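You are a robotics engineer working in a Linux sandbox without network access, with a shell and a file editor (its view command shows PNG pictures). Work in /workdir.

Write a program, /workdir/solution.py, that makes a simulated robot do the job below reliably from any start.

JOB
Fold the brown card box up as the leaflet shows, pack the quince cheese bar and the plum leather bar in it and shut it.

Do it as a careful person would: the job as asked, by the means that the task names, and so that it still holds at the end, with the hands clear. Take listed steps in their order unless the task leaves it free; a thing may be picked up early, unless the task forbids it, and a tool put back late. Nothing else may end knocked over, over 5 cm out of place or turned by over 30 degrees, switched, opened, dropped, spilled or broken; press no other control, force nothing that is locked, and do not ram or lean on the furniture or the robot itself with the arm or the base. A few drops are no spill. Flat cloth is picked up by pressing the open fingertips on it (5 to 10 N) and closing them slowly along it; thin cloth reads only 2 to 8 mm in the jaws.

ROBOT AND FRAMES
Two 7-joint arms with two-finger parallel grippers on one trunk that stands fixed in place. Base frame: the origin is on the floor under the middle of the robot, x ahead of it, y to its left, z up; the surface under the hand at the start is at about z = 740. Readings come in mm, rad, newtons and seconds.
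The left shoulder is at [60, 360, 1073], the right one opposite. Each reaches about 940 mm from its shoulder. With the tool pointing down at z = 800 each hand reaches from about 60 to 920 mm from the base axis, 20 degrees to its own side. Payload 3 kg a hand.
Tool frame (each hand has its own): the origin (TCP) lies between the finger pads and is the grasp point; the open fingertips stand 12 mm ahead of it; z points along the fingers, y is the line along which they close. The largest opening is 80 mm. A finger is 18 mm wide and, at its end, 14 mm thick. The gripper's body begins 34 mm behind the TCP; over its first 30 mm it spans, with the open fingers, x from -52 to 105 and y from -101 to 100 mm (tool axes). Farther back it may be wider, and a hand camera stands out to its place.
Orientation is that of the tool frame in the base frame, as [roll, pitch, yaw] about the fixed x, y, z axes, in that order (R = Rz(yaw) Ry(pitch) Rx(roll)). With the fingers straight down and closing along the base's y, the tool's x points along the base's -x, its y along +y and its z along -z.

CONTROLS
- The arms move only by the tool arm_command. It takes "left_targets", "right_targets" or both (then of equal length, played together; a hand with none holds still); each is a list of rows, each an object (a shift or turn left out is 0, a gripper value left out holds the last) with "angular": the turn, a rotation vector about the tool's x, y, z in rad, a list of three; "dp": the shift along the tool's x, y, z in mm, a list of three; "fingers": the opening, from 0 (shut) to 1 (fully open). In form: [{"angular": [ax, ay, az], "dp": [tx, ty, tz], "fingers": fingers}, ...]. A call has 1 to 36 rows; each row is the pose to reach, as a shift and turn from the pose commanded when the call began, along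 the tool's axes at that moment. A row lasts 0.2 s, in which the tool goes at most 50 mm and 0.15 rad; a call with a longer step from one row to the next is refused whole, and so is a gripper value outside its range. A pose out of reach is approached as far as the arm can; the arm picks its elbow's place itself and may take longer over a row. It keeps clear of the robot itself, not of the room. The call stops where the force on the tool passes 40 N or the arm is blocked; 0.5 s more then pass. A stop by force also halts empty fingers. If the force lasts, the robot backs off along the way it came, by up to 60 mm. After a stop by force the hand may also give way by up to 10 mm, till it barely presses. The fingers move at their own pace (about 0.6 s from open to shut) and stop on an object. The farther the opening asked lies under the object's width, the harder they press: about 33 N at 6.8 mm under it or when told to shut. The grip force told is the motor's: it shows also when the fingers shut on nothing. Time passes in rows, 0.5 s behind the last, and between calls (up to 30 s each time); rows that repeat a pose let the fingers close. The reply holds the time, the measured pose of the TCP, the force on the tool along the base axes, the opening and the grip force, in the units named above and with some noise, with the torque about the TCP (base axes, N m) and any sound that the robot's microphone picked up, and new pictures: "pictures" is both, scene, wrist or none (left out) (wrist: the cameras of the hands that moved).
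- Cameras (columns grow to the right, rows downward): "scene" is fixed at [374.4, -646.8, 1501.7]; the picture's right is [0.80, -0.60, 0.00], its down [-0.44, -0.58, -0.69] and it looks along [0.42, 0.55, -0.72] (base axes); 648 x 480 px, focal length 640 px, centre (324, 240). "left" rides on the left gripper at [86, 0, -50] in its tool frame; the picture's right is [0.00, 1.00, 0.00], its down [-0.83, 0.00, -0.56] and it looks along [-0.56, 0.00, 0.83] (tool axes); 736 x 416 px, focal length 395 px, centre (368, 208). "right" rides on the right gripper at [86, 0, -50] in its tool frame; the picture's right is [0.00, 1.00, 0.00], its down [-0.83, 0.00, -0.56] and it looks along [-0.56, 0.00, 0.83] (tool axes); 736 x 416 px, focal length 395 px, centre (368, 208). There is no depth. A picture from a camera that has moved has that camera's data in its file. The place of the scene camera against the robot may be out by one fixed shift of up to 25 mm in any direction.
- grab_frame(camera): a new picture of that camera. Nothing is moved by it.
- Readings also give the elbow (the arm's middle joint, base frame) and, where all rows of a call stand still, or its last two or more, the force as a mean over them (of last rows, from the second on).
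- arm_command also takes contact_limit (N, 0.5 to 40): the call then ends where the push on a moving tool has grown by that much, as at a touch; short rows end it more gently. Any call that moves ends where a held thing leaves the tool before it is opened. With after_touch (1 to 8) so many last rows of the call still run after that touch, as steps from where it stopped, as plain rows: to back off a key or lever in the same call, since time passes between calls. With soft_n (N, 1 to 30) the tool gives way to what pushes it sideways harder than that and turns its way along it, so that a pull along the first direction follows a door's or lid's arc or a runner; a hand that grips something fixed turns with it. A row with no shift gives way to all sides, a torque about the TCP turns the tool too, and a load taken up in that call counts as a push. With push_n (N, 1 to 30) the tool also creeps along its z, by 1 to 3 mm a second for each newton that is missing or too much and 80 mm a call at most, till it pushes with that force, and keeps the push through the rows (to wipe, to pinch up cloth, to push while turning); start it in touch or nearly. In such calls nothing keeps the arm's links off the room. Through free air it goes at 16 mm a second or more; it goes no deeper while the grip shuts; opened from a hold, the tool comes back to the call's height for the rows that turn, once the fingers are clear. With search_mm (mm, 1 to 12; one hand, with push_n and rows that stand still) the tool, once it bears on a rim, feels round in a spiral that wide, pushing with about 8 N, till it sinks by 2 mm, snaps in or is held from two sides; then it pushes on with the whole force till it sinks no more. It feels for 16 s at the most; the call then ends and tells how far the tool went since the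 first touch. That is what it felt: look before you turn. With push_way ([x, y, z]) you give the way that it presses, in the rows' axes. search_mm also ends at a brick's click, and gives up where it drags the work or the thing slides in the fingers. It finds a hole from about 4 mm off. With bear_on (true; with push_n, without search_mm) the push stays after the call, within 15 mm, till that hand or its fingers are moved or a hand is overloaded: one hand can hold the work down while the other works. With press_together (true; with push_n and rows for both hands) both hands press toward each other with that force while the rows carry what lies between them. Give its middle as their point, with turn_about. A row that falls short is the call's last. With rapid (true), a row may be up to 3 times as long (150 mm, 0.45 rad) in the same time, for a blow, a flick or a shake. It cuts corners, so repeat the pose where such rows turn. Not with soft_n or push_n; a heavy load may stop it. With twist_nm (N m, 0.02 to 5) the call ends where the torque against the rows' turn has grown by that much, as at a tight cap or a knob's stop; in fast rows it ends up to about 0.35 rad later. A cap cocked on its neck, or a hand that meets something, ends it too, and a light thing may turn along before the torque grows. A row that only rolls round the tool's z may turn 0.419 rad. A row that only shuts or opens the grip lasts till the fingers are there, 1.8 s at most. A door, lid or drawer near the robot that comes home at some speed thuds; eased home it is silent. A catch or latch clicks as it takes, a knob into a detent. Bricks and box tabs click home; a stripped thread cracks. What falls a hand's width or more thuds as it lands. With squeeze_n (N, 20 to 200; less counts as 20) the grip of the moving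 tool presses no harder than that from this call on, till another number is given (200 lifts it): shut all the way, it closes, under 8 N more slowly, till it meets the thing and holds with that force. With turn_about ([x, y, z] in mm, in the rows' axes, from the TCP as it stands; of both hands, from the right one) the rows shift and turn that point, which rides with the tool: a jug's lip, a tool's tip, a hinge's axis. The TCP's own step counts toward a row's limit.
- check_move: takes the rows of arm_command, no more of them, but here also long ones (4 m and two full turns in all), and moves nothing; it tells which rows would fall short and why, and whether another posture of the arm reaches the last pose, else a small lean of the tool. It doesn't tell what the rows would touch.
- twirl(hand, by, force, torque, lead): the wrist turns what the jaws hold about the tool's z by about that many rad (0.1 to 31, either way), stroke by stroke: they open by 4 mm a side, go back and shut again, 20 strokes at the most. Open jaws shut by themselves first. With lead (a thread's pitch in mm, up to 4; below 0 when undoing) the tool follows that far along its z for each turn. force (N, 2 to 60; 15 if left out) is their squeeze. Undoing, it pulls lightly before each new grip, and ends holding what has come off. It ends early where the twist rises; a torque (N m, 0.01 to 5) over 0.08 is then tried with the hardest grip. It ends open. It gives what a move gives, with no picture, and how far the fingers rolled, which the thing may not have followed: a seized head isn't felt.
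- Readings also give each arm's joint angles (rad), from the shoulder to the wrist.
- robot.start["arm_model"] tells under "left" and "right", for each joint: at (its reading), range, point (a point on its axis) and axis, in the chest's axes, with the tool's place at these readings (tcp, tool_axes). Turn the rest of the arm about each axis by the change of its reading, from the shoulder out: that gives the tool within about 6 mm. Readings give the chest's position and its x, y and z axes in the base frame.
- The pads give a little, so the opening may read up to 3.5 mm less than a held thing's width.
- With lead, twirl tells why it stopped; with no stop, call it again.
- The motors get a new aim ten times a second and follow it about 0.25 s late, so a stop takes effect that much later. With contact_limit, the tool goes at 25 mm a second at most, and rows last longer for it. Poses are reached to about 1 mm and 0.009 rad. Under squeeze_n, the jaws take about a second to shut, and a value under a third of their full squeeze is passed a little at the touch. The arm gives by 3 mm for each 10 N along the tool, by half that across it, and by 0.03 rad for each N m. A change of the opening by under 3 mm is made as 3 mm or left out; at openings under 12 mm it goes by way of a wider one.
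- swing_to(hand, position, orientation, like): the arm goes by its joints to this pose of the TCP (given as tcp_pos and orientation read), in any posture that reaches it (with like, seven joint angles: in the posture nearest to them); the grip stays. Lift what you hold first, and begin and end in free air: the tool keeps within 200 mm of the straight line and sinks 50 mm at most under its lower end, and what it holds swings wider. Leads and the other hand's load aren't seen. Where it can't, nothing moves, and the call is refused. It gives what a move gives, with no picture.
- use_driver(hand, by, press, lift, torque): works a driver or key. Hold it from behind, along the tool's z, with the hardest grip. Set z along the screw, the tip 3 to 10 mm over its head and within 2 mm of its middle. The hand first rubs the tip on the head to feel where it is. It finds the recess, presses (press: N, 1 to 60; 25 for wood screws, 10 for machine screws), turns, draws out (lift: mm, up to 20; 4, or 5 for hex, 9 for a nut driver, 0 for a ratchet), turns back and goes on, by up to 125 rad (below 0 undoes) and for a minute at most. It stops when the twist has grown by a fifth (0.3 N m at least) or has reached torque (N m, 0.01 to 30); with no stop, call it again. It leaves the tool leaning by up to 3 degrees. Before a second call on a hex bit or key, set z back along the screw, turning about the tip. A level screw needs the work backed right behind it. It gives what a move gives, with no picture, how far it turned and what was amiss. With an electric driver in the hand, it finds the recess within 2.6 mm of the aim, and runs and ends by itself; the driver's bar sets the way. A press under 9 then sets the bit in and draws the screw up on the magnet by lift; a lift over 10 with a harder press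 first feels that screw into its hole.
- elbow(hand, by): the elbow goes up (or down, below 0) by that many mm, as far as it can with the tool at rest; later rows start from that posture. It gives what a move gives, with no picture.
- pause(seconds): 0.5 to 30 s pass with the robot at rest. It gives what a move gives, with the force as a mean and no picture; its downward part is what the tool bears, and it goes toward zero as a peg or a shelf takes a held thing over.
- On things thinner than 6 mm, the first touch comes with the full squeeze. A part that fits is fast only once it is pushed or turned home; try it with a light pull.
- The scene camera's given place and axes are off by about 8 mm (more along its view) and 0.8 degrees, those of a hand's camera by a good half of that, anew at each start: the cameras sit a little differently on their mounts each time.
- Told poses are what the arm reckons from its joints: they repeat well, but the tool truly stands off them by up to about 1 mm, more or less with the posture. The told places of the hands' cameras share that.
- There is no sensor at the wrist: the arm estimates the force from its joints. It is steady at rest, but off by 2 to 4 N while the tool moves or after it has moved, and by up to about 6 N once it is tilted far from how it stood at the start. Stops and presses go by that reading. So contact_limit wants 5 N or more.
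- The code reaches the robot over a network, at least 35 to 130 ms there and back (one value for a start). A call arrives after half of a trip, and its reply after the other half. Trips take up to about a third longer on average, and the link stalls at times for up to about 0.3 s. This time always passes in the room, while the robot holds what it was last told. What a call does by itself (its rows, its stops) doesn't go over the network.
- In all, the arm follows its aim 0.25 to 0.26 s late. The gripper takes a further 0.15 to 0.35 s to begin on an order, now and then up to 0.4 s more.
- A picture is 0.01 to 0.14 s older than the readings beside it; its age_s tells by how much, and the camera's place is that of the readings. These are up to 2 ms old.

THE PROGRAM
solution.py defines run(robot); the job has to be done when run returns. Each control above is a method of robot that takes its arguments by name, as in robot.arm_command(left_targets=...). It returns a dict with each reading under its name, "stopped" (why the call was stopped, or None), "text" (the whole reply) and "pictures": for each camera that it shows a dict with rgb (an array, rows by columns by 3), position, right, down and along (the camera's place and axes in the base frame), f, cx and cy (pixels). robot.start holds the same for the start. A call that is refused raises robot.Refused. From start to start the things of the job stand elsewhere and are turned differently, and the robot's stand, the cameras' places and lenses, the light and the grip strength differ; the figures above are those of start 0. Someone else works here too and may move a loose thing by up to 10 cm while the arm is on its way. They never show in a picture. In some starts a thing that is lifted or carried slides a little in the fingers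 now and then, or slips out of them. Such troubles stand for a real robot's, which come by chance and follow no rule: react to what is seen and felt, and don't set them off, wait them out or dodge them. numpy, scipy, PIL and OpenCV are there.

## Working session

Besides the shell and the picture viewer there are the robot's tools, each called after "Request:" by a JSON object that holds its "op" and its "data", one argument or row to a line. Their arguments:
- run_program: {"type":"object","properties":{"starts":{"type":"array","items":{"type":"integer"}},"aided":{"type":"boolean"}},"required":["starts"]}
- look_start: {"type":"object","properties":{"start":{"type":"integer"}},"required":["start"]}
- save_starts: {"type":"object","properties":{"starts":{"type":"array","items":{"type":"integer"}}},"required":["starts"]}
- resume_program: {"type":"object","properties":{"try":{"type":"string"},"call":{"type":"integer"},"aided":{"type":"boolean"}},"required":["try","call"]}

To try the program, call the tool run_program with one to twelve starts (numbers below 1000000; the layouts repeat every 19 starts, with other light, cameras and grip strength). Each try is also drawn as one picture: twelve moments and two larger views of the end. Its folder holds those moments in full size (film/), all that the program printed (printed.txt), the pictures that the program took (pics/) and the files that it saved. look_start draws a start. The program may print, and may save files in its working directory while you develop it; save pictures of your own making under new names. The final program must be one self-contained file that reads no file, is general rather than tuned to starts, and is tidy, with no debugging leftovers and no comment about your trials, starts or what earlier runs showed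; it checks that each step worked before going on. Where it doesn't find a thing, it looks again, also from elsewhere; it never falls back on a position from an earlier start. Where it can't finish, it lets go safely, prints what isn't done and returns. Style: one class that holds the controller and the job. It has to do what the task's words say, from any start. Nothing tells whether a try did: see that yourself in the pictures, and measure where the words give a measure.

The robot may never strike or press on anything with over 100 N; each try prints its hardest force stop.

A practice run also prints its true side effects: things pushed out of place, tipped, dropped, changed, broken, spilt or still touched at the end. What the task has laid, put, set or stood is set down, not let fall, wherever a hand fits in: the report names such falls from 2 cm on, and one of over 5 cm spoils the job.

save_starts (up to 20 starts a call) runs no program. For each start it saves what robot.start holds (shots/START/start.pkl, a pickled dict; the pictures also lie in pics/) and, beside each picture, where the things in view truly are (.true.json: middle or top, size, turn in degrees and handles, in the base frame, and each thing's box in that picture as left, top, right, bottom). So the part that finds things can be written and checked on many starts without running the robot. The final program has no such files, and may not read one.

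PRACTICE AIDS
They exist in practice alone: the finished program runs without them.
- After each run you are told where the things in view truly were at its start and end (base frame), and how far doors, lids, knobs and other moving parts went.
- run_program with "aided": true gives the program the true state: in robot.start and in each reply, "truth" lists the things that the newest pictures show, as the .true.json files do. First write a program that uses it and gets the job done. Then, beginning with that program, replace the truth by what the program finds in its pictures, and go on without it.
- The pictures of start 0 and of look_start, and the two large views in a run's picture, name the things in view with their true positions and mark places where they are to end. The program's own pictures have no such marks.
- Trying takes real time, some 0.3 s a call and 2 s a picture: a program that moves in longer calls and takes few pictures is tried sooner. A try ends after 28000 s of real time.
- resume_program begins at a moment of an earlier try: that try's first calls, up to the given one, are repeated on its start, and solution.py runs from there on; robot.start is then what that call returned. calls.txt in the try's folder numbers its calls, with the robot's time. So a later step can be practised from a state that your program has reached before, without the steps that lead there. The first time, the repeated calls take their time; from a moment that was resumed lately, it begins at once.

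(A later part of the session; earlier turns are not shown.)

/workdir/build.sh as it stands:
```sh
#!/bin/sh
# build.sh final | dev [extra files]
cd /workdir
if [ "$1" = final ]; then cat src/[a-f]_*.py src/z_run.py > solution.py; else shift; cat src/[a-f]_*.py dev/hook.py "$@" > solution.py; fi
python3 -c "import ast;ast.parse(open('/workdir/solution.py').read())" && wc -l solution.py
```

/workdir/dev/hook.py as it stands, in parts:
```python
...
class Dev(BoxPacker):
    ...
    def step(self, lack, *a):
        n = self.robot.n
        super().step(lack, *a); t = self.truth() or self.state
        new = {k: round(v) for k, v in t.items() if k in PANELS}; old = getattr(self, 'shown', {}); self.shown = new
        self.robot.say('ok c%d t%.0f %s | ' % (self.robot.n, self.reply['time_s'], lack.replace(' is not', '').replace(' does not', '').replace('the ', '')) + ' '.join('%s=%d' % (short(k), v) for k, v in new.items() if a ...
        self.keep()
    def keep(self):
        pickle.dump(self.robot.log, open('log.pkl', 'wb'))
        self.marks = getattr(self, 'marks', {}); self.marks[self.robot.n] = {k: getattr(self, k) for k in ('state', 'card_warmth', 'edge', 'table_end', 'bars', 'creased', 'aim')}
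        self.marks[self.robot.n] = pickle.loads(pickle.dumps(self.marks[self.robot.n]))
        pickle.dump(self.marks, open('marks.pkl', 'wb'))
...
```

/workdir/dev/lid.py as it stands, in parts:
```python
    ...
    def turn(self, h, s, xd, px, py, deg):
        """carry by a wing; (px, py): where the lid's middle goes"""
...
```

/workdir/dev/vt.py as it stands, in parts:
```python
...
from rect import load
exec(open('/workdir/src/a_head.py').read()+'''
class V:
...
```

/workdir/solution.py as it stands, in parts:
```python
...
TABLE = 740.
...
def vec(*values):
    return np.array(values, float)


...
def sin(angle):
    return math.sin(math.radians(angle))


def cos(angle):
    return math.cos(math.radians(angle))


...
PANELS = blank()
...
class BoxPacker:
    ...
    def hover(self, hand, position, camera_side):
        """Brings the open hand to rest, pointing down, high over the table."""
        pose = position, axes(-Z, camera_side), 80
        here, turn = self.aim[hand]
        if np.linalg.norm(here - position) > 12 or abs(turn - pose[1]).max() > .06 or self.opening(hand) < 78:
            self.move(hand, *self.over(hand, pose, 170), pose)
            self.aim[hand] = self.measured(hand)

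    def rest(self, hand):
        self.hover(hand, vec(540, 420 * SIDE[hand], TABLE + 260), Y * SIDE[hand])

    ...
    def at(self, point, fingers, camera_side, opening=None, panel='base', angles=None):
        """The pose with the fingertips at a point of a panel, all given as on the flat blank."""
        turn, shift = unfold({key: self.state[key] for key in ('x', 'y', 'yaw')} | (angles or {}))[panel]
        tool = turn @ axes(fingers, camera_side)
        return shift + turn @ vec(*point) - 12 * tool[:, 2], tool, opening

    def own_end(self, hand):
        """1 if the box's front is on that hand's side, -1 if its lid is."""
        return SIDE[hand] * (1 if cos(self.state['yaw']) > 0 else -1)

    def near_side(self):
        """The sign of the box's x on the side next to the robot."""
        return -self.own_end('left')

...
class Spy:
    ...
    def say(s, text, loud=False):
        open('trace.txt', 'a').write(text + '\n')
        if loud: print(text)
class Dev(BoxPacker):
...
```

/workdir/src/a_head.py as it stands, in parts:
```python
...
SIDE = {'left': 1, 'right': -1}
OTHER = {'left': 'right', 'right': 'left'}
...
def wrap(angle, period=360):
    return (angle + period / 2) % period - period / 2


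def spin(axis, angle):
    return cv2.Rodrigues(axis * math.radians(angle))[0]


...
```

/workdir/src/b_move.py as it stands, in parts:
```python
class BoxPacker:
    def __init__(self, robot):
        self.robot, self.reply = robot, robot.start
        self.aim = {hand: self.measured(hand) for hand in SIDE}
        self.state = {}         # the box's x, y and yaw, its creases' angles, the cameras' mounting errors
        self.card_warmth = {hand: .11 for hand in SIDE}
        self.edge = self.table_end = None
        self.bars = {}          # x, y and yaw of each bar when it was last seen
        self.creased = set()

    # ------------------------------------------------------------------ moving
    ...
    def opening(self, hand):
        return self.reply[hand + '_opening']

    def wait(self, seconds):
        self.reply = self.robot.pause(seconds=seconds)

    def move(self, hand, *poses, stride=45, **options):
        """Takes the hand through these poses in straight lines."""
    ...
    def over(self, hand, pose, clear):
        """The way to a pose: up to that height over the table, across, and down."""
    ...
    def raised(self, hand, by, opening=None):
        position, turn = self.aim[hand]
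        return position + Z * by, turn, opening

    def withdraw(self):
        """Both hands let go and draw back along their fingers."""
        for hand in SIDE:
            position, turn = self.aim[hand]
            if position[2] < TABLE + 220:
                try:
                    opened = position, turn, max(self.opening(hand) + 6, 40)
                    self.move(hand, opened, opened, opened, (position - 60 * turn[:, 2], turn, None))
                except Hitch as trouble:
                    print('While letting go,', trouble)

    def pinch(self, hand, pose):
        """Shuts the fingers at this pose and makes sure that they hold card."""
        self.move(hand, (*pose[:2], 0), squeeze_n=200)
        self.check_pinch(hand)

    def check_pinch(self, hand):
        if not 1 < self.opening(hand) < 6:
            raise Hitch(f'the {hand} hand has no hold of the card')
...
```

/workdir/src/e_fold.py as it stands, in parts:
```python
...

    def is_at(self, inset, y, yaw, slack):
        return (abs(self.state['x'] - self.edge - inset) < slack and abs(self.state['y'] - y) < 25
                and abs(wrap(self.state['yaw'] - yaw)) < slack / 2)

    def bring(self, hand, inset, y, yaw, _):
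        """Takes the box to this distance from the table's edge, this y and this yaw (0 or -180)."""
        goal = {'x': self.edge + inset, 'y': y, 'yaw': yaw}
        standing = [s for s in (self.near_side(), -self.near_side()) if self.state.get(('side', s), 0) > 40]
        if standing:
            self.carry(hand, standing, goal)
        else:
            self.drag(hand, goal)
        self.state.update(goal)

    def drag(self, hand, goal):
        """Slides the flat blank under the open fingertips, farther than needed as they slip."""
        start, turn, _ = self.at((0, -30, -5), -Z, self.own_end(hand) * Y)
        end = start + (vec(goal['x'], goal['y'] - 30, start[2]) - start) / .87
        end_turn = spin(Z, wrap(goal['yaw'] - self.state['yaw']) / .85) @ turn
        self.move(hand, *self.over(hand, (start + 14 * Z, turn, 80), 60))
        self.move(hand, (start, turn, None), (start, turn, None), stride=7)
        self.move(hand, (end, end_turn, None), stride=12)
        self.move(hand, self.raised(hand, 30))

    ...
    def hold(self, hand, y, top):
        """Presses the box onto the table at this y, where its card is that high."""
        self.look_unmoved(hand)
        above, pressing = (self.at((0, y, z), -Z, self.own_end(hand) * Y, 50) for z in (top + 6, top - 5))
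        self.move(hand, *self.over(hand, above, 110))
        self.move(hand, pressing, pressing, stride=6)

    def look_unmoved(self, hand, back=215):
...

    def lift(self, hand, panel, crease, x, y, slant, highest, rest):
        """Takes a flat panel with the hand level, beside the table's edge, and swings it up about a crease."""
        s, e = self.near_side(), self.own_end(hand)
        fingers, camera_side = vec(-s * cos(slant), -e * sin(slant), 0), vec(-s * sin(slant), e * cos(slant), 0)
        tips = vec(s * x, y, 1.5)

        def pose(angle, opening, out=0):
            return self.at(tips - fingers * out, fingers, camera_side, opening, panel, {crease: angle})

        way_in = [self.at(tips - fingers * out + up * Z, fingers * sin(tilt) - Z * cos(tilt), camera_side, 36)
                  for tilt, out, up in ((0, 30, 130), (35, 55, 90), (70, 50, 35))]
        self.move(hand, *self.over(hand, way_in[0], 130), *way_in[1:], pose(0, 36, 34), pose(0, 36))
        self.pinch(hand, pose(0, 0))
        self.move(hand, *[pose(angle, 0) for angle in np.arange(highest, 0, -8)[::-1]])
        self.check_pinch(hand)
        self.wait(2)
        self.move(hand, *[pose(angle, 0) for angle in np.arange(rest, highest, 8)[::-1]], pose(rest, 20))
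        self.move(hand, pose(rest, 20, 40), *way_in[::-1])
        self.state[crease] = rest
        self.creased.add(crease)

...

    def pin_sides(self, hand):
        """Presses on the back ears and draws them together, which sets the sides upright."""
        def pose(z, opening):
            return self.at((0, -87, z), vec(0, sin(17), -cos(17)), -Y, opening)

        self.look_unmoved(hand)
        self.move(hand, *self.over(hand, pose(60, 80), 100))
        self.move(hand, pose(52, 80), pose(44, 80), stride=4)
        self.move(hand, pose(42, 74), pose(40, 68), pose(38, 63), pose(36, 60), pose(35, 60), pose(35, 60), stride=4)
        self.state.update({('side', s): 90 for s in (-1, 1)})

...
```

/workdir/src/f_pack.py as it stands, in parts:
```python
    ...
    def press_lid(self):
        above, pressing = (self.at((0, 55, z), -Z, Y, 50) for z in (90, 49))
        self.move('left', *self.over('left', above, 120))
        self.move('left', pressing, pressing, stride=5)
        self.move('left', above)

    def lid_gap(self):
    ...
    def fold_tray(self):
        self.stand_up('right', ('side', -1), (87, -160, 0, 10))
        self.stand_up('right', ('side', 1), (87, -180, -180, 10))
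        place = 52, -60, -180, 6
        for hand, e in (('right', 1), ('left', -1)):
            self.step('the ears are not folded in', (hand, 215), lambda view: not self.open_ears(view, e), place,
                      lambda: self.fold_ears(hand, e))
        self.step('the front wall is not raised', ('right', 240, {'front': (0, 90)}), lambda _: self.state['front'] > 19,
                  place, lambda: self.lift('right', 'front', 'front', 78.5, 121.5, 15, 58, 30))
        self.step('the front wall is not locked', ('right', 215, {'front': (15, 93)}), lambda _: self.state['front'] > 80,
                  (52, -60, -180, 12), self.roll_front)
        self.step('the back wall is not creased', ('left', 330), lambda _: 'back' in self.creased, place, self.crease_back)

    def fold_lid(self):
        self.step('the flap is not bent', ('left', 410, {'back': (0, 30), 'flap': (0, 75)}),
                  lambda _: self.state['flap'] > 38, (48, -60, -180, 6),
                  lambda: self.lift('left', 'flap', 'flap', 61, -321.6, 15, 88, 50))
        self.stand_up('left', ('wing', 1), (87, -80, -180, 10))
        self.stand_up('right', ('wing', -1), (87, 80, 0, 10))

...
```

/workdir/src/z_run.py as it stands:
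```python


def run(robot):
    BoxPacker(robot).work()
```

```bash
cd /workdir; for r in runs/03[2-6]*; do echo "== $r"; sed -n '/^def run/,$p' $r/solution.py | head -14; done; grep -v "^ *\[" runs/032_start14/printed.txt | cut -c1-200 | head -20
cat > dev/x1.py <<'E'

def run(robot):
    j = Dev(Spy(robot)); j.rest('left'); hand = 'right'
    def check(poses):
        p0, R0 = j.aim[hand]
        rows = [{'dp': (R0.T @ (p - p0)).tolist(), 'angular': Rotation.from_matrix(R0.T @ R).as_rotvec().tolist()} for p, R, _ in poses]
        r = robot.check_move(right_targets=rows); return r['text']
    def bend():
        name = ('side', -1); _, hinge, out, _ = PANELS[name]
        pose = lambda a, r: j.at(hinge + out * r, -out, -Y, 50, name, {name: a})
        return [pose(90, 90), pose(55, 75), pose(20, 58), pose(20, 22), pose(60, 22), pose(103, 22)]
    def lift(slant, top=58):
        s, e = j.near_side(), j.own_end(hand)
        fingers, cs = vec(-s * cos(slant), -e * sin(slant), 0), vec(-s * sin(slant), e * cos(slant), 0)
        tips = vec(s * 78.5, 121.5, 1.5)
        pose = lambda a, out=0: j.at(tips - fingers * out, fingers, cs, 0, 'front', {'front': a})
        way = [j.at(tips - fingers * out + up * Z, fingers * sin(t) - Z * cos(t), cs, 36) for t, out, up in ((0, 30, 130), (35, 55, 90), (70, 50, 35))]
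        return way + [pose(0, 34), pose(0), pose(top / 2), pose(top), pose(30), pose(30, 40)] + way[::-1]
    first = True
    for kind, ys in (('bend', (-120, -160, -200, -240, -520)), ('lift0', (-120, -160, -200, -240, -480, -545, -600)), ('lift20', (-340, -400, -460))):
        for y in ys:
            j.hover(hand, vec(570, y - 30, TABLE + 230), -Y); out = ''
            for E in (520, 505, 490, 475, 460, 445):
                if kind == 'bend': j.state = {'x': E + 87, 'y': y, 'yaw': 0}; t = check(bend())
                else: j.state = {'x': E + 52, 'y': y + 121.5, 'yaw': -180}; t = check(lift(int(kind[4:])))
                if first: print(t); first = False
                j.robot.say('%s %d %d %s' % (kind, y, E, t))
                out += ' %d:%s' % (E, ('B' if 'body' in t else '') + ('J' if 'joint' in t else '') + ('s' if 'short by' in t else '.'))
            print(kind, y, out)
E
./build.sh dev dev/x1.py
```

```text
== runs/032_start14
def run(robot):
    j = Job(robot)
    j.edge = 523.5
    j.snap('left'); j.snap('right'); j.where(True)
    j.rest('right')
    j.where2(); print(j.c, j.yaw)
    j.tip_up('left', j.edge + 87, -70)
    j.where2()
    s = 1 if j.B[0, 0] < 0 else -1
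    j.crease('left', ('wing', s), -232, 13)
    j.rest('left')
    j.turn('right', s, -Y, j.edge + 81.5, -160, wrap(-90 - j.yaw))
    j.crease('right', 'flap', 0, 0)
    j.turn('right', s, -Y, j.edge + 87, -145, wrap(0 - j.yaw))
== runs/033_start14
def run(robot):
    j = Job(robot)
    j.edge = 523.5
    j.wait(1); j.snap('left'); j.snap('right'); j.where(True)
    j.rest('right'); j.snap('scene'); j.show('start')
    j.shift('left', j.edge + 105, 170)
    j.snap('scene')
    p = j.P(-33, -5, 0); j.bar('left', 'quince cheese bar', 0, p[0], p[1], j.yaw - 90, 3)
    j.bar('left', 'plum leather bar', 30, 790, 230, -10, 0)
    j.where(); p = j.P(35, -5, 0); j.bar('left', 'plum leather bar', 0, p[0], p[1], j.yaw - 90, 3)
    j.snap('scene'); j.show('packed')
    j.raise_lid('left', j.T['back wall']['now'], 51)
    j.where()
    p, R, f = j.rear(55)
== runs/034_start14
def run(robot):
    j = Job(robot)
    j.snap('left'); j.snap('right'); j.where(True)
    j.path('right', [j.rear(17)])
    j.path('left', [(j.cmd['left'][0] + V(0, 70, 0),)])
    j.path('left', [j.horn(150, 150), j.horn(115, 72)], astep=0.145); j.snap('left'); j.show('ready')
    for k in ((95, 70), (84, 64), (74, 58)):
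        j.path('left', [j.horn(*k)], step=5); j.snap('left'); j.snap('right'); j.show('horn %d' % k[0])
    for e in (13, 10, 7):
        j.path('right', [j.rear(e)], step=2); j.snap('left'); j.snap('right'); j.show('e %d' % e)
    j.path('left', [j.horn(120, 75)]); j.snap('left'); j.show('away')
    for e in (3, 0, -3, -6):
        j.path('right', [j.rear(e)], step=2); j.snap('left'); j.snap('right'); j.show('e %d' % e)
    j.path('right', [(j.cmd['right'][0] + V(0, -60, 120),)]); j.wait(3); j.snap('left'); j.snap('right'); j.show('free')
== runs/035_start14
def run(robot):
    j = Job(robot); j.only = ['lid', 'back wall', 'lid flap']
    j.snap('left'); j.snap('right'); j.where(True)
    j.path('left', [j.tuck(20, 51, back=30), j.tuck(20, 51, back=6)], astep=0.145); j.show('ready')
    for fs in ((51, 60, 70), (80, 90, 100)):
        j.path('left', [j.tuck(20, f) for f in fs], step=3); j.snap('left'); j.snap('right'); j.show('f %d' % fs[-1])
    for e in (16, 12, 9):
        j.play({'right': [j.rear(e - 2)], 'left': [j.tuck(e, 100)]}, step=4); j.snap('left'); j.snap('right'); j.show('e %d' % e)
    j.path('left', [j.tuck(14, 100, back=25)]); j.snap('left'); j.snap('right'); j.show('away')
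    for e in (3, 0, -3, -6):
        j.path('right', [j.rear(e)], step=2); j.snap('left'); j.snap('right'); j.show('e %d' % e)
    j.path('right', [(j.cmd['right'][0] + V(0, -100, 160),)]); j.wait(3); j.snap('left'); j.snap('right'); j.show('free')
    j.path('left', [j.horn(120, 110), j.horn(55, 90), j.horn(55, 62)])
    for z in (56, 50):
== runs/036_start14
def run(robot):
    j = Job(robot); j.only = ['lid', 'back wall', 'lid flap']
    j.snap('left'); j.snap('right'); j.where(True)
    j.c = V(623, 177, 740)
    j.path('left', [j.horn(112, 72, 10)], astep=0.145); j.show('ready')
    j.path('left', [j.horn(*k, 10) for k in ((98, 70), (85, 62), (73, 57))], step=5); j.snap('left'); j.snap('right'); j.show('horn')
    for e in (13, 10, 7):
        j.path('right', [j.rear(e)], step=2); j.snap('left'); j.snap('right'); j.show('e %d' % e)
    j.path('left', [j.horn(100, 62, 10)]); j.snap('left'); j.snap('right'); j.show('away')
    for e in (3, 0, -3, -6):
        j.path('right', [j.rear(e)], step=2); j.snap('left'); j.snap('right'); j.show('e %d' % e)
    j.path('left', [j.horn(140, 80)])
    j.path('right', [(j.cmd['right'][0] + V(0, -100, 160),)]); j.wait(3); j.snap('left'); j.snap('right'); j.show('free')
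    j.path('left', [j.horn(120, 110), j.horn(55, 90), j.horn(55, 62)])
grip o 9.4 t=260 box 593 -51 742 0 0 | FW=89.6 IW=99.8 LBE=82.0 LFE=89.6 LS=91.6 RBE=81.6 RFE=89.6 RS=91.6 WT=80.7 | l[ 0.  83.1 24.4] F[ 1.6  1.4 -1.6]
tipped t=270 box 594 41 828 -1 90 | BW=90.0 FW=90.5 IW=99.5 LBE=89.6 LFE=90.0 LS=89.5 RBE=89.6 RFE=90.0 RS=89.3 WT=81.0 | l[  -0.1 -115.5  171.5] F[ 4.9  4.4 -2.4]
rest t=273 box 611 -51 794 0 37 | BW=37.5 FW=89.5 IW=98.8 LBE=85.1 LFE=90.0 LS=89.5 RBE=84.9 RFE=90.0 RS=89.3 WT=80.2 | l[ -0.7 -40.  184.5] F[-0.1  2.5 -3.9]
bent t=288 box 611 -56 789 0 33 | BW=33.1 FW=89.5 IW=98.8 LBE=84.5 LFE=90.0 LLW=104.3 LS=89.5 RBE=84.2 RFE=90.0 RS=89.3 WT=80.2 | l[  82.7 -231.6   19. ] F[-0.3  1.3  0.8]
bent t=291 box 611 -56 787 0 32 | BW=32.4 FW=89.5 IW=98.8 LBE=84.3 LFE=90.0 LLW=51.4 LS=89.5 RBE=84.1 RFE=90.0 RS=89.3 WT=80.2 | l[ 110.4 -233.4   67.8] F[ 1.6  1.4 -1.5]
flat t=303 box 612 -57 788 0 32 | BW=32.2 FW=89.5 IW=98.8 LBE=84.3 LFE=90.0 LLW=159.2 LS=89.5 RBE=84.0 RFE=90.0 RS=89.3 WT=80.2 | l[  52.1 -230.9   11. ] F[ 9.9  2.2 15.8]
rest t=305 box 616 -58 787 0 32 | BW=31.9 FW=89.5 IW=98.8 LBE=84.2 LFE=90.0 LLW=94.0 LS=89.5 RBE=84.0 RFE=90.0 RS=89.3 WT=80.2 | l[  80.6 -231.8   71.1] F[ 0.2  1.5 -0.8]
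turned t=321 box 811 -163 785 89 30 | BW=31.6 FW=89.5 IW=98.8 LBE=84.2 LFE=90.0 LLW=89.8 LS=89.5 RBE=83.9 RFE=90.0 RS=89.3 WT=80.2 | r[  86.7 -216.4   86.9] F[ 0.8  0.8 -0.3]
bent t=334 box 810 -163 787 89 31 | BW=31.7 FW=89.5 IW=98.8 LBE=84.2 LFE=90.0 LLW=89.8 LS=89.5 LF=103.4 RBE=83.9 RFE=90.0 RS=89.3 WT=80.2 | r[  -0.3 -293.4   20. ] F[0.9 2.7 0.4]
bent t=337 box 809 -165 787 89 32 | BW=32.1 FW=89.5 IW=98.8 LBE=84.2 LFE=90.0 LLW=89.8 LS=89.5 LF=51.1 RBE=84.0 RFE=90.0 RS=89.3 WT=80.2 | r[  -0.2 -320.9   67.3] F[1.  3.3 1.6]
turned t=348 box 611 59 787 180 32 | BW=32.1 FW=89.5 IW=98.8 LBE=84.2 LFE=90.0 LLW=90.2 LS=89.4 LF=51.0 RBE=84.0 RFE=90.0 RS=89.3 WT=80.2 | r[  86.9 -216.4   87.2] F[ 2.  -1.3  0.2]
bent t=359 box 612 61 785 -180 30 | BW=31.0 FW=89.5 IW=98.8 LBE=84.0 LFE=90.0 LLW=90.2 LS=89.4 LF=50.8 RBE=83.7 RFE=90.0 RLW=103.9 RS=89.3 WT=80.2 | r[ -82.2 -231.9   19.9] F[-2.  -1.   2.8]
bent t=362 box 613 60 785 180 31 | BW=30.9 FW=89.5 IW=98.8 LBE=84.0 LFE=90.0 LLW=90.2 LS=89.4 LF=50.8 RBE=83.7 RFE=90.0 RLW=51.2 RS=89.3 WT=80.2 | r[-110.2 -233.2   66.8] F[ 0.2 -1.8 -1.7]
flat t=374 box 614 60 786 180 31 | BW=30.8 FW=89.5 IW=98.8 LBE=84.0 LFE=90.0 LLW=90.2 LS=89.4 LF=50.8 RBE=83.7 RFE=90.0 RLW=159.5 RS=89.3 WT=80.2 | r[ -51.6 -231.2   10.9] F[-8.3 -0.8 18.9]
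rest t=377 box 618 70 765 180 16 | BW=30.7 FW=89.5 IW=98.8 LBE=83.9 LFE=90.0 LLW=90.2 LS=89.4 LF=50.8 RBE=83.7 RFE=90.0 RLW=94.2 RS=89.3 WT=80.2 | r[ -79.8 -232.3   71.6] F[-0.3 -0.6 -0.2]
grip o 0.0 t=383 box 618 73 741 180 0 | BW=29.6 FW=89.5 IW=98.8 LBE=83.6 LFE=90.0 LLW=90.2 LS=89.4 LID=-1.6 LF=50.8 RBE=83.3 RFE=90.0 RLW=94.2 RS=89.2 WT=80.2 | r[  0.9  47.3 108.4] F[-0.1 -1.8  0.3]
   stopped: stopped in row 8 (right hand): the force on the tool passed its limit at 40 N (the reading
rest t=388 box 630 117 795 180 38 | BW=38.3 FW=89.4 IW=88.4 LBE=85.0 LFE=90.0 LLW=90.2 LS=89.3 LF=50.5 RBE=84.9 RFE=90.0 RLW=87.3 RS=89.2 WT=90.7 | r[ -0.6  83.4 123.5] F[-0.1 -2.2  1.2]
end t=392 box 588 -43 794 -154 38 | BW=38.0 FW=89.4 IW=88.4 LBE=84.9 LFE=90.0 LLW=90.2 LS=89.3 LF=50.4 RBE=84.9 RFE=90.0 RLW=87.3 RS=89.2 WT=90.7 | l[-92.5 340.  228.1] F[ 0.4 -2.9 -1.5] r[ -94.2 -500
1097 solution.py
```

Request:
{"op": "run_program", "data": {
  "starts": [17]
}}

```text
start 17: the program ran to its end; ended at 36 s after 106 calls; force stops 0; side effects: none; picture: runs/039_start17/film.png
truly, at the start (base frame, mm): brown card box middle [696.0, -177.0, 741.0], turned 179.0 degrees; quince cheese bar middle [634.0, 200.0, 750.0], turned 52.0 degrees; brown card box inside top [696.0, -179.0, 743.0], turned 179.0 degrees; plum leather bar middle [783.0, 111.0, 750.0], turned 42.0 degrees; brown card box right back ear middle [578.0, -285.0, 741.0], turned to 0.0 degrees (shut 90.0, open 0.0); brown card box right side middle [580.0, -175.0, 741.0], turned to 0.0 degrees (shut 90.0, open 0.0); brown card box right lid wing middle [586.0, -394.0, 741.0], turned to 0.0 degrees (shut 90.0, open 0.0); brown card box back wall middle [694.0, -288.0, 741.0], turned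 to -0.0 degrees (shut 90.0, open 0.0); brown card box right front ear middle [583.0, -62.0, 741.0], turned to -0.0 degrees (shut 90.0, open 0.0); brown card box lid middle [692.0, -393.0, 741.0], turned to 0.0 degrees (shut 90.0, open 0.0); brown card box front wall middle [698.0, -66.0, 741.0], turned to -0.0 degrees (shut 90.0, open 0.0); brown card box inner wall middle [699.0, -12.0, 741.0], turned to 0.0 degrees (shut 90.0, open 0.0); brown card box wall top middle [699.0, -39.0, 741.0], turned to -0.0 degrees (shut 90.0, open 0.0); brown card box left back ear middle [809.0, -289.0, 741.0], turned to 0.0 degrees (shut 90.0, open 0.0); brown card box lid flap middle [690.0, -494.0, 741.0], turned to 0.0 degrees (shut 90.0, open 0.0); brown card box left side middle [812.0, -179.0, 741.0], turned to 0.0 degrees (shut 90.0, open 0.0)
truly, at the end (base frame, mm): brown card box middle [696.0, -177.0, 741.0], turned 179.0 degrees; quince cheese bar middle [634.0, 200.0, 750.0], turned 52.0 degrees; brown card box inside top [696.0, -179.0, 743.0], turned 179.0 degrees; plum leather bar middle [783.0, 111.0, 750.0], turned 42.0 degrees; brown card box right lid wing middle [586.0, -394.0, 741.0], turned to 0.0 degrees (shut 90.0, open 0.0); brown card box lid flap middle [690.0, -494.0, 741.0], turned to 0.0 degrees (shut 90.0, open 0.0); brown card box lid middle [692.0, -393.0, 741.0], turned to 0.0 degrees (shut 90.0, open 0.0); brown card box right back ear middle [578.0, -285.0, 741.0], turned to 0.0 degrees (shut 90.0, open 0.0); brown card box back wall middle [694.0, -288.0, 741.0], turned to -0.0 degrees (shut 90.0, open 0.0); brown card box left lid wing middle [797.0, -398.0, 741.0], turned to 0.0 degrees (shut 90.0, open 0.0); brown card box left back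 ear middle [809.0, -289.0, 741.0], turned to 0.0 degrees (shut 90.0, open 0.0); brown card box right side middle [580.0, -175.0, 741.0], turned to 0.0 degrees (shut 90.0, open 0.0)
truly, parts that move: brown card box right back ear turns from 90 (shut) to 0 (open) degrees: 0 at the start, 0 to 0 on the way, 0 at the end; brown card box right side turns from 90 (shut) to 0 (open) degrees: 0 at the start, 0 to 0 on the way, 0 at the end; brown card box right lid wing turns from 90 (shut) to 0 (open) degrees: 0 at the start, 0 to 0 on the way, 0 at the end; brown card box back wall turns from 90 (shut) to 0 (open) degrees: -0 at the start, -0 to -0 on the way, -0 at the end; brown card box right front ear turns from 90 (shut) to 0 (open) degrees: -0 at the start, -0 to -0 on the way, -0 at the end; brown card box lid turns from 90 (shut) to 0 (open) degrees: 0 at the start, 0 to 0 on the way, 0 at the end; brown card box front wall turns from 90 (shut) to 0 (open) degrees: -0 at the start, -0 to -0 on the way, -0 at the end; brown card box inner wall turns from 90 (shut) to 0 (open) degrees: 0 at the start, 0 to 0 on the way, 0 at the end
every row is in reach
bend -120  520:. 505:. 490:. 475:. 460:. 445:.
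bend -160  520:. 505:. 490:. 475:. 460:. 445:.
bend -200  520:. 505:. 490:. 475:. 460:. 445:.
bend -240  520:. 505:. 490:. 475:. 460:. 445:.
bend -520  520:Js 505:Js 490:Bs 475:Bs 460:Bs 445:Bs
lift0 -120  520:Bs 505:Bs 490:Bs 475:Bs 460:Bs 445:Bs
lift0 -160  520:Bs 505:Bs 490:Bs 475:Bs 460:Bs 445:Bs
lift0 -200  520:Bs 505:Bs 490:Bs 475:Bs 460:Bs 445:Bs
lift0 -240  520:Bs 505:Bs 490:Bs 475:Bs 460:Bs 445:Bs
lift0 -480  520:Js 505:Js 490:Bs 475:Js 460:Js 445:Js
lift0 -545  520:Js 505:Js 490:Bs 475:Bs 460:Bs 445:Js
lift0 -600  520:Js 505:Js 490:Js 475:Js 460:Js 445:Js
lift20 -340  520:Bs 505:Bs 490:Js 475:Js 460:Js 445:Js
lift20 -400  520:Bs 505:Bs 490:Js 475:Js 460:Js 445:Js
lift20 -460  520:Js 505:Js 490:Js 475:Js 460:Js 445:Js
```

```bash
cd /workdir; grep "^lift" runs/039_start17/trace.txt | grep " 520 \| 490 " | cut -c1-420
```

```text
lift0 -120 520 right hand would fall short: row 4, 9 (row 4: the arm would meet the robot's body; short by 7.0 mm and 0.052 rad; another posture of the arm reaches the last pose)
lift0 -120 490 right hand would fall short: row 4, 5, 6, 7, 9, 10 (row 4: the arm would meet the robot's body; short by 15.0 mm and 0.122 rad; another posture of the arm reaches the last pose)
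lift0 -160 520 right hand would fall short: row 4, 9 (row 4: the arm would meet the robot's body; short by 7.0 mm and 0.052 rad; another posture of the arm reaches the last pose)
lift0 -160 490 right hand would fall short: row 4, 5, 6, 7, 9, 10 (row 4: the arm would meet the robot's body; short by 15.0 mm and 0.122 rad; another posture of the arm reaches the last pose)
lift0 -200 520 right hand would fall short: row 4, 9 (row 4: the arm would meet the robot's body; short by 5.0 mm and 0.035 rad; another posture of the arm reaches the last pose)
lift0 -200 490 right hand would fall short: row 4, 5, 6, 7, 9, 10 (row 4: the arm would meet the robot's body; short by 15.0 mm and 0.122 rad; another posture of the arm reaches the last pose)
lift0 -240 520 right hand would fall short: row 9 (row 9: the arm would meet the robot's body; short by 4.0 mm and 0.0 rad; another posture of the arm reaches the last pose)
lift0 -240 490 right hand would fall short: row 4, 5, 6, 7, 9, 10 (row 4: the arm would meet the robot's body; short by 16.0 mm and 0.122 rad; another posture of the arm reaches the last pose)
lift0 -480 520 right hand would fall short: row 3, 4, 5, 6, 7, 8, 9, 10, 11 (row 3: joint 2, 5 at its end (1 is at the shoulder); short by 23.0 mm and 0.227 rad; another posture of the arm reaches the last pose)
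lift0 -480 490 right hand would fall short: row 3, 4, 5, 6, 7, 8, 9, 10, 11, 12 (row 3: the arm would meet the robot's body; short by 24.0 mm and 0.244 rad; another posture of the arm reaches the last pose)
lift0 -545 520 right hand would fall short: row 3, 4, 5, 6, 7, 8, 9, 10 (row 3: joint 2, 5 at its end (1 is at the shoulder); short by 11.0 mm and 0.105 rad; another posture of the arm reaches the last pose)
lift0 -545 490 right hand would fall short: row 3, 4, 5, 6, 7, 8, 9, 10 (row 3: the arm would meet the robot's body; short by 11.0 mm and 0.105 rad; another posture of the arm reaches the last pose)
lift0 -600 520 right hand would fall short: row 3, 4, 5, 6, 7, 8, 9, 10 (row 3: joint 2, 5 at its end (1 is at the shoulder); short by 4.0 mm and 0.035 rad; another posture of the arm reaches the last pose)
lift0 -600 490 right hand would fall short: row 4, 5, 6, 7, 8, 9, 10 (row 4: joint 2, 5 at its end (1 is at the shoulder); short by 43.0 mm and 0.349 rad; another posture of the arm reaches the last pose)
lift20 -340 520 right hand would fall short: row 3, 4, 5, 6, 7, 8, 9, 10, 11 (row 3: the arm would meet the robot's body; short by 20.0 mm and 0.192 rad; another posture of the arm reaches the last pose)
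lift20 -340 490 right hand would fall short: row 3, 4, 5, 6, 7, 8, 9, 10, 11 (row 3: joint 4, 5, 7 at its end (1 is at the shoulder); short by 32.0 mm and 0.314 rad; another posture of the arm reaches the last pose)
lift20 -400 520 right hand would fall short: row 3, 4, 5, 6, 7, 8, 9, 10 (row 3: the arm would meet the robot's body; short by 11.0 mm and 0.105 rad; another posture of the arm reaches the last pose)
lift20 -400 490 right hand would fall short: row 3, 4, 5, 6, 7, 8, 9, 10, 11 (row 3: joint 4, 5, 7 at its end (1 is at the shoulder); short by 28.0 mm and 0.279 rad; another posture of the arm reaches the last pose)
lift20 -460 520 right hand would fall short: row 4, 5, 6, 7, 8 (row 4: joint 2 at its end (1 is at the shoulder); short by 27.0 mm and 0.227 rad; another posture of the arm reaches the last pose)
lift20 -460 490 right hand would fall short: row 4, 5, 6, 7, 8, 9, 10 (row 4: joint 2, 7 at its end (1 is at the shoulder); short by 21.0 mm and 0.175 rad; another posture of the arm reaches the last pose)
```

```bash
cd /workdir; python3 - <<'E'
def sub(p,a,b):
    s=open(p).read(); assert a in s,(p,a); open(p,'w').write(s.replace(a,b))
sub('src/b_move.py',"""                    self.move(hand, opened, opened, opened, (position - 60 * turn[:, 2], turn, None))""",
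"""                    back = 60 if turn[2, 2] < -.25 else 22
                    self.move(hand, opened, opened, opened, (position - back * turn[:, 2], turn, None))""")
sub('src/b_move.py',"""    def pinch(self, hand, pose):""","""    def press(self, hand, pose, clear):
        \"\"\"Comes down on the card, gently, with a pose that lies a few mm inside it.\"\"\"
        self.move(hand, *self.over(hand, (pose[0] + 13 * Z, *pose[1:]), clear))
        self.move(hand, pose, pose, stride=3)

    def pinch(self, hand, pose):""")
sub('src/e_fold.py',"""    def is_at(self, inset, y, yaw, slack):
        return (abs(self.state['x'] - self.edge - inset) < slack and abs(self.state['y'] - y) < 25
                and abs(wrap(self.state['yaw'] - yaw)) < slack / 2)
""","""    def standing_sides(self):
        return [s for s in (self.near_side(), -self.near_side()) if self.state.get(('side', s), 0) > 40]

    def is_at(self, inset, y, yaw, slack):
        askew = slack / 2 if self.state.get(('side', -1), 0) > 60 else 12
        return (abs(self.state['x'] - self.edge - inset) < slack and abs(self.state['y'] - y) < 25
                and abs(wrap(self.state['yaw'] - yaw)) < askew)
""")
sub('src/e_fold.py',"""        standing = [s for s in (self.near_side(), -self.near_side()) if self.state.get(('side', s), 0) > 40]
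        if standing:
""","""        if standing := self.standing_sides():
""")
sub('src/e_fold.py',"""        start, turn, _ = self.at((0, -30, -5), -Z, self.own_end(hand) * Y)""","""        start, turn, _ = self.at((0, -30, -4), -Z, self.own_end(hand) * Y)""")
sub('src/e_fold.py',"""/ .85) @ turn
        self.move(hand, *self.over(hand, (start + 14 * Z, turn, 80), 60))
        self.move(hand, (start, turn, None), (start, turn, None), stride=7)
""","""/ .7) @ turn
        self.press(hand, (start, turn, 80), 60)
""")
sub('src/e_fold.py',"""        above, pressing = (self.at((0, y, z), -Z, self.own_end(hand) * Y, 50) for z in (top + 6, top - 5))
        self.move(hand, *self.over(hand, above, 110))
        self.move(hand, pressing, pressing, stride=6)
""","""        self.press(hand, self.at((0, y, top - 5), -Z, self.own_end(hand) * Y, 50), 110)
""")
s=open('src/e_fold.py').read()
a=s.index("    def lift(self"); b=s.index("    def pin_sides")
s=s[:a]+'''    def lift(self, hand, name, x, y, highest, rest):
        """Takes a flat panel by its end beside the table's edge, with the hand level, and swings it up."""
        out, camera_side = self.near_side() * X, self.own_end(hand) * Y
        tips = x * out + vec(0, y, 1.5)

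        def pose(angle, opening, back=0):
            return self.at(tips + back * out, -out, camera_side, opening, name, {name: angle})

        way_in = [self.at(tips + 24 * out + up * Z, -out * sin(tilt) - Z * cos(tilt), camera_side, 36)
                  for tilt, up in ((0, 130), (45, 90), (80, 50))]
        self.move(hand, *self.over(hand, way_in[0], 130), *way_in[1:], pose(0, 36, 24), pose(0, 36, 24), pose(0, 36))
        self.pinch(hand, pose(0, 0))
        self.move(hand, *[pose(angle, 0) for angle in np.arange(highest, 0, -8)[::-1]])
        self.check_pinch(hand)
        self.wait(2)
        self.move(hand, *[pose(angle, 0) for angle in np.arange(rest, highest, 8)[::-1]], pose(rest, 20))
        self.move(hand, pose(rest, 20, 24), pose(rest, 20, 24), *way_in[::-1])
        self.state[name] = rest

    def crease_back(self):
        """Tips the tray onto its back wall, which folds that wall up, and sets it down again."""
        hand, hinge = 'left', PANELS['back'][1]

        def pose(angle, opening, up=0):
            tipped = spin(X, angle)
            return self.at(hinge + tipped @ (vec(0, 83.2, 24 + up) - hinge), tipped @ -Z, self.near_side() * X, opening)

        self.move(hand, *self.over(hand, pose(0, 40, 50), 100), pose(0, 40))
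        self.pinch(hand, pose(0, 0), thickness=9.5)
        arc = [pose(angle, 0) for angle in np.linspace(0, 92, 13)]
        self.move(hand, *arc[1:])
        self.wait(1)
        self.move(hand, *arc[-2::-1])
        self.move(hand, *[pose(0, 40)] * 3, pose(0, 40, 60))
        self.state['back'] = 30

    def lay_lid_down(self):
        """Presses the lid back onto the table, where its wings and its flap are folded."""
        start = self.state['back'] + 12

        def pose(angle, up):
            point = vec(0, -86.5 - 100 * cos(angle), 100 * sin(angle) + up)
            return self.at(point, -Z, self.near_side() * Y * self.near_side(), 50)

        self.hold('right', 83, 52)
        self.move('left', *self.over('left', pose(start, 20), 220))
        self.move('left', *[pose(angle, 5) for angle in np.linspace(start, 0, 8)], stride=8)
        self.move('left', pose(0, -1), pose(0, -1), stride=3)
        self.wait(4)
        self.move('left', pose(0, 130))
        self.move('right', self.raised('right', 60))
        self.state['back'] = 0

'''+s[b:]
s=s.replace("self.near_side() * Y * self.near_side()","Y")
open('src/e_fold.py','w').write(s)
sub('src/b_move.py',"""    def pinch(self, hand, pose):""","""    def pinch(self, hand, pose, thickness=3):""")
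sub('src/b_move.py',"""        self.check_pinch(hand)

    def check_pinch(self, hand):
        if not 1 < self.opening(hand) < 6:""","""        self.check_pinch(hand, thickness)

    def check_pinch(self, hand, thickness=3):
        if not -2 < self.opening(hand) - thickness < 3:""")
sub('src/a_head.py',"""        self.creased = set()
""","")
sub('dev/hook.py',"'creased', ","")
sub('src/f_pack.py',"place = 52, -60, -180, 6","place = 66, -60, -180, 6")
sub('src/f_pack.py',"""                  place, lambda: self.lift('right', 'front', 'front', 78.5, 121.5, 15, 58, 30))""","""                  (66, -60, -180, 4), lambda: self.lift('right', 'front', 78.5, 121.5, 58, 30))""")
sub('src/f_pack.py',"""                  (52, -60, -180, 12), self.roll_front)
        self.step('the back wall is not creased', ('left', 330), lambda _: 'back' in self.creased, place, self.crease_back)
""","""                  (66, -60, -180, 12), self.roll_front)
        self.step('the back wall is not raised', ('left', 330, {'back': (0, 60)}), lambda _: self.state['back'] > 14,
                  (66, -60, -180, 20), self.crease_back)
""")
sub('src/f_pack.py',"""        self.step('the flap is not bent', ('left', 410, {'back': (0, 30), 'flap': (0, 75)}),
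                  lambda _: self.state['flap'] > 38, (48, -60, -180, 6),
                  lambda: self.lift('left', 'flap', 'flap', 61, -321.6, 15, 88, 50))""","""        self.step('the lid does not lie flat', ('left', 330, {'back': (0, 60)}), lambda _: self.state['back'] < 3,
                  (66, -60, -180, 20), self.lay_lid_down)
        self.step('the flap is not bent', ('left', 410, {'flap': (0, 75)}), lambda _: self.state['flap'] > 38,
                  (49, -125, -180, 4), lambda: self.lift('left', 'flap', 61, -321.6, 88, 50))""")
sub('src/f_pack.py',"""        above, pressing = (self.at((0, 55, z), -Z, Y, 50) for z in (90, 49))
        self.move('left', *self.over('left', above, 120))
        self.move('left', pressing, pressing, stride=5)
        self.move('left', above)
""","""        self.press('left', self.at((0, 55, 49), -Z, Y, 50), 120)
        self.move('left', self.raised('left', 50))
""")
E
cat > dev/x1.py <<'E'

def run(robot):
    j = Dev(Spy(robot))
    def collect(fn, hand):
        P = []; move = j.move
        j.move = lambda h, *poses, **k: P.extend(poses); j.check_pinch = lambda *a: None; j.wait = lambda s: None; j.over = lambda h, pose, c: [pose]
        fn(); del j.move, j.over
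        Q = [P[0]]
        for p in P[1:]:
            if np.linalg.norm(p[0] - Q[-1][0]) + abs(p[1] - Q[-1][1]).max() > .01: Q.append(p)
        p0, R0 = j.aim[hand]
        rows = [{'dp': (R0.T @ (p - p0)).tolist(), 'angular': Rotation.from_matrix(R0.T @ R).as_rotvec().tolist()} for p, R, _ in Q[:36]]
        return robot.check_move(**{hand + '_targets': rows})['text']
    for kind, hand, ys in (('front', 'right', (-20, -60, -100)), ('flap', 'left', (-90, -125, -160)), ('back', 'left', (-30, -60, -90))):
        j.rest(OTHER[hand])
        for y in ys:
            j.hover(hand, vec(570, y + {'front': -150, 'flap': 320, 'back': 200}[kind], TABLE + 230), Y * SIDE[hand]); out = ''
            for E in (570, 520, 505, 497, 490, 480):
                j.state = {'x': E + (49 if kind == 'flap' else 66), 'y': y, 'yaw': -180}
                t = collect({'front': lambda: j.lift('right', 'front', 78.5, 121.5, 58, 30), 'flap': lambda: j.lift('left', 'flap', 61, -321.6, 88, 50), 'back': j.crease_back}[kind], hand)
                j.robot.say('%s %d %d %s' % (kind, y, E, t))
                out += ' %d:%s' % (E, ('B' if 'body' in t else '') + ('J' if 'joint' in t else '') + ('s' if 'short by' in t else '.'))
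            print(kind, y, out)
E
./build.sh dev dev/x1.py
```

```text
1122 solution.pyTraceback (most recent call last):
  File "<stdin>", line 105, in <module>
  File "<stdin>", line 2, in sub
AssertionError: ('src/a_head.py', '        self.creased = set()\n')
```

Request:
{"op": "run_program", "data": {
  "starts": [17],
  "aided": true
}}

```text
start 17: the program ran to its end; ended at 22 s after 64 calls; force stops 0; side effects: none; picture: runs/040_start17/film.png
truly, at the start (base frame, mm): brown card box middle [696.0, -177.0, 741.0], turned 179.0 degrees; quince cheese bar middle [634.0, 200.0, 750.0], turned 52.0 degrees; brown card box inside top [696.0, -179.0, 743.0], turned 179.0 degrees; plum leather bar middle [783.0, 111.0, 750.0], turned 42.0 degrees; brown card box right back ear middle [578.0, -285.0, 741.0], turned to 0.0 degrees (shut 90.0, open 0.0); brown card box right side middle [580.0, -175.0, 741.0], turned to 0.0 degrees (shut 90.0, open 0.0); brown card box right lid wing middle [586.0, -394.0, 741.0], turned to 0.0 degrees (shut 90.0, open 0.0); brown card box back wall middle [694.0, -288.0, 741.0], turned to -0.0 degrees (shut 90.0, open 0.0); brown card box right front ear middle [583.0, -62.0, 741.0], turned to -0.0 degrees (shut 90.0, open 0.0); brown card box lid middle [692.0, -393.0, 741.0], turned to 0.0 degrees (shut 90.0, open 0.0); brown card box front wall middle [698.0, -66.0, 741.0], turned to -0.0 degrees (shut 90.0, open 0.0); brown card box inner wall middle [699.0, -12.0, 741.0], turned to 0.0 degrees (shut 90.0, open 0.0); brown card box wall top middle [699.0, -39.0, 741.0], turned to -0.0 degrees (shut 90.0, open 0.0); brown card box left back ear middle [809.0, -289.0, 741.0], turned to 0.0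 degrees (shut 90.0, open 0.0); brown card box lid flap middle [690.0, -494.0, 741.0], turned to 0.0 degrees (shut 90.0, open 0.0); brown card box left side middle [812.0, -179.0, 741.0], turned to 0.0 degrees (shut 90.0, open 0.0)
truly, at the end (base frame, mm): brown card box middle [696.0, -177.0, 741.0], turned 179.0 degrees; quince cheese bar middle [634.0, 200.0, 750.0], turned 52.0 degrees; brown card box inside top [696.0, -179.0, 743.0], turned 179.0 degrees; plum leather bar middle [783.0, 111.0, 750.0], turned 42.0 degrees; brown card box right lid wing middle [586.0, -394.0, 741.0], turned to 0.0 degrees (shut 90.0, open 0.0); brown card box right front ear middle [583.0, -62.0, 741.0], turned to -0.0 degrees (shut 90.0, open 0.0); brown card box inner wall middle [699.0, -12.0, 741.0], turned to 0.0 degrees (shut 90.0, open 0.0); brown card box right back ear middle [578.0, -285.0, 741.0], turned to 0.0 degrees (shut 90.0, open 0.0); brown card box wall top middle [699.0, -39.0, 741.0], turned to -0.0 degrees (shut 90.0, open 0.0); brown card box lid middle [692.0, -393.0, 741.0], turned to 0.0 degrees (shut 90.0, open 0.0); brown card box lid flap middle [690.0, -494.0, 741.0], turned to 0.0 degrees (shut 90.0, open 0.0); brown card box front wall middle [698.0, -66.0, 741.0], turned to -0.0 degrees (shut 90.0, open 0.0); brown card box back wall middle [694.0, -288.0, 741.0], turned to -0.0 degrees (shut 90.0, open 0.0); brown card box right side middle [580.0, -175.0, 741.0], turned to 0.0 degrees (shut 90.0, open 0.0); brown card box left lid wing middle [797.0, -398.0, 741.0], turned to 0.0 degrees (shut 90.0, open 0.0); brown card box left front ear middle [814.0, -67.0, 741.0], turned to -0.0 degrees (shut 90.0, open 0.0)
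truly, parts that move: brown card box right back ear turns from 90 (shut) to 0 (open) degrees: 0 at the start, 0 to 0 on the way, 0 at the end; brown card box right side turns from 90 (shut) to 0 (open) degrees: 0 at the start, 0 to 0 on the way, 0 at the end; brown card box right lid wing turns from 90 (shut) to 0 (open) degrees: 0 at the start, 0 to 0 on the way, 0 at the end; brown card box back wall turns from 90 (shut) to 0 (open) degrees: -0 at the start, -0 to -0 on the way, -0 at the end; brown card box right front ear turns from 90 (shut) to 0 (open) degrees: -0 at the start, -0 to -0 on the way, -0 at the end; brown card box lid turns from 90 (shut) to 0 (open) degrees: 0 at the start, 0 to 0 on the way, 0 at the end; brown card box front wall turns from 90 (shut) to 0 (open) degrees: -0 at the start, -0 to -0 on the way, -0 at the end; brown card box inner wall turns from 90 (shut) to 0 (open) degrees: 0 at the start, 0 to 0 on the way, 0 at the end
front -20  570:. 520:. 505:. 497:. 490:Bs 480:Bs
front -60  570:. 520:. 505:. 497:. 490:Bs 480:Bs
front -100  570:. 520:. 505:. 497:. 490:Bs 480:Bs
flap -90  570:. 520:. 505:. 497:. 490:Bs 480:Bs
flap -125  570:. 520:. 505:. 497:. 490:Bs 480:Bs
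flap -160  570:. 520:. 505:. 497:. 490:Bs 480:Bs
back -30  570:. 520:. 505:. 497:. 490:. 480:.
back -60  570:. 520:. 505:. 497:. 490:. 480:.
back -90  570:. 520:. 505:. 497:. 490:. 480:.
```

```bash
cd /workdir; cat > dev/ed.py <<'E'
def sub(p,a,b):
    p=p if '/' in p else 'src/'+{'a':'a_head','b':'b_move','c':'c_see','d':'d_find','e':'e_fold','f':'f_pack'}[p]+'.py'
    s=open(p).read()
    if a not in s: print('MISSING in',p,':',a[:70]); return
    if s.count(a)>1: print('MULTI',s.count(a),p,a[:70])
    open(p,'w').write(s.replace(a,b))
def between(p,a,b,new):
    p=p if '/' in p else 'src/'+{'a':'a_head','b':'b_move','c':'c_see','d':'d_find','e':'e_fold','f':'f_pack'}[p]+'.py'
    s=open(p).read(); i=s.index(a); k=s.index(b,i) if b else len(s); open(p,'w').write(s[:i]+new+s[k:])
E
python3 - <<'E'
exec(open('dev/ed.py').read())
sub('b',"""        self.creased = set()
""","")
sub('dev/hook.py',"'creased', ","")
sub('f',"place = 52, -60, -180, 6","place = 66, -60, -180, 6")
sub('f',"""                  place, lambda: self.lift('right', 'front', 'front', 78.5, 121.5, 15, 58, 30))""","""                  (66, -60, -180, 4), lambda: self.lift('right', 'front', 78.5, 121.5, 58, 30))""")
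sub('f',"""                  (52, -60, -180, 12), self.roll_front)
        self.step('the back wall is not creased', ('left', 330), lambda _: 'back' in self.creased, place, self.crease_back)
""","""                  (66, -60, -180, 12), self.roll_front)
        self.step('the back wall is not raised', ('left', 330, {'back': (0, 60)}), lambda _: self.state['back'] > 14,
                  (66, -60, -180, 20), self.crease_back)
""")
sub('f',"""        self.step('the flap is not bent', ('left', 410, {'back': (0, 30), 'flap': (0, 75)}),
                  lambda _: self.state['flap'] > 38, (48, -60, -180, 6),
                  lambda: self.lift('left', 'flap', 'flap', 61, -321.6, 15, 88, 50))""","""        self.step('the lid does not lie flat', ('left', 330, {'back': (0, 60)}), lambda _: self.state['back'] < 3,
                  (66, -60, -180, 20), self.lay_lid_down)
        self.step('the flap is not bent', ('left', 410, {'flap': (0, 75)}), lambda _: self.state['flap'] > 38,
                  (49, -125, -180, 4), lambda: self.lift('left', 'flap', 61, -321.6, 88, 50))""")
sub('f',"""        above, pressing = (self.at((0, 55, z), -Z, Y, 50) for z in (90, 49))
        self.move('left', *self.over('left', above, 120))
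        self.move('left', pressing, pressing, stride=5)
        self.move('left', above)
""","""        self.press('left', self.at((0, 55, 49), -Z, Y, 50), 120)
        self.move('left', self.raised('left', 50))
""")
E
sed -i 's/r\[h+._opening.\]=47.8 if s.sq==20 else 2.6/r[h+"_opening"]=47.8 if s.sq==20 else 9.4 if "crease_back" in [f.name for f in __import__("traceback").extract_stack()] else 2.6/' dev/dry.py
./build.sh dev;  python3 dev/dry.py 9 520 2>&1 | grep -v "SHORT\|LIMIT" | tail -40
```

```text
1098 solution.py
survey t27 edge 519 end 431 err 0.0 0.0 0.0
ok c57 t110 a side bent | s-=52
ok c64 t126 a side stand | s-=81
ok c79 t157 a side bent | s+=52
ok c86 t174 a side stand | s+=81
ok c114 t227 ears are not folded in | e++=83 e-+=83
   [fake call 121]  GAP 28 link7-fore2 row 18 < step step <lambda> fold_ears
   [fake call 122]  GAP 24 hand-fore2 row 10 < step step <lambda> fold_ears
   [fake call 123]  GAP 24 hand-fore2 row 0 < step step <lambda> fold_ears
ok c136 t274 ears are not folded in | e+-=83 e--=83
ok c154 t306 front wall raised | front=30
   [fake call 159]  GAP 33 cam-hand row 5 < fold_tray step step roll_front
ok c175 t339 front wall locked | s-=90 s+=90 e++=90 e-+=90 front=91 top=85 inner=95
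ok c186 t361 back wall raised | back=30
ok c200 t393 lid lie flat | back=0
ok c217 t423 flap bent | flap=51
ok c232 t446 a wing bent | w+=51
   [fake call 225]  left LOW 7 hand < step step <lambda> press_over
ok c239 t463 a wing stand | w+=92
ok c255 t497 a wing bent | w-=52
   [fake call 247]  right LOW 7 hand < step step <lambda> press_over
ok c262 t513 a wing stand | w-=93
ok c264 t515 box ready for packing | 
ok c280 t534 box ready for packing | flap=54
  look 309 r t578 sh0.65 (89 190 0.1) 
  look 311 r t579 sh0.76 (89 189 -0.0) 
ok c327 t612 box shut | back=86 flap=87 lid=96
The box is folded, packed and shut.
robot s 613.8000000000005 calls 316 cpu 11.554288626999998
```

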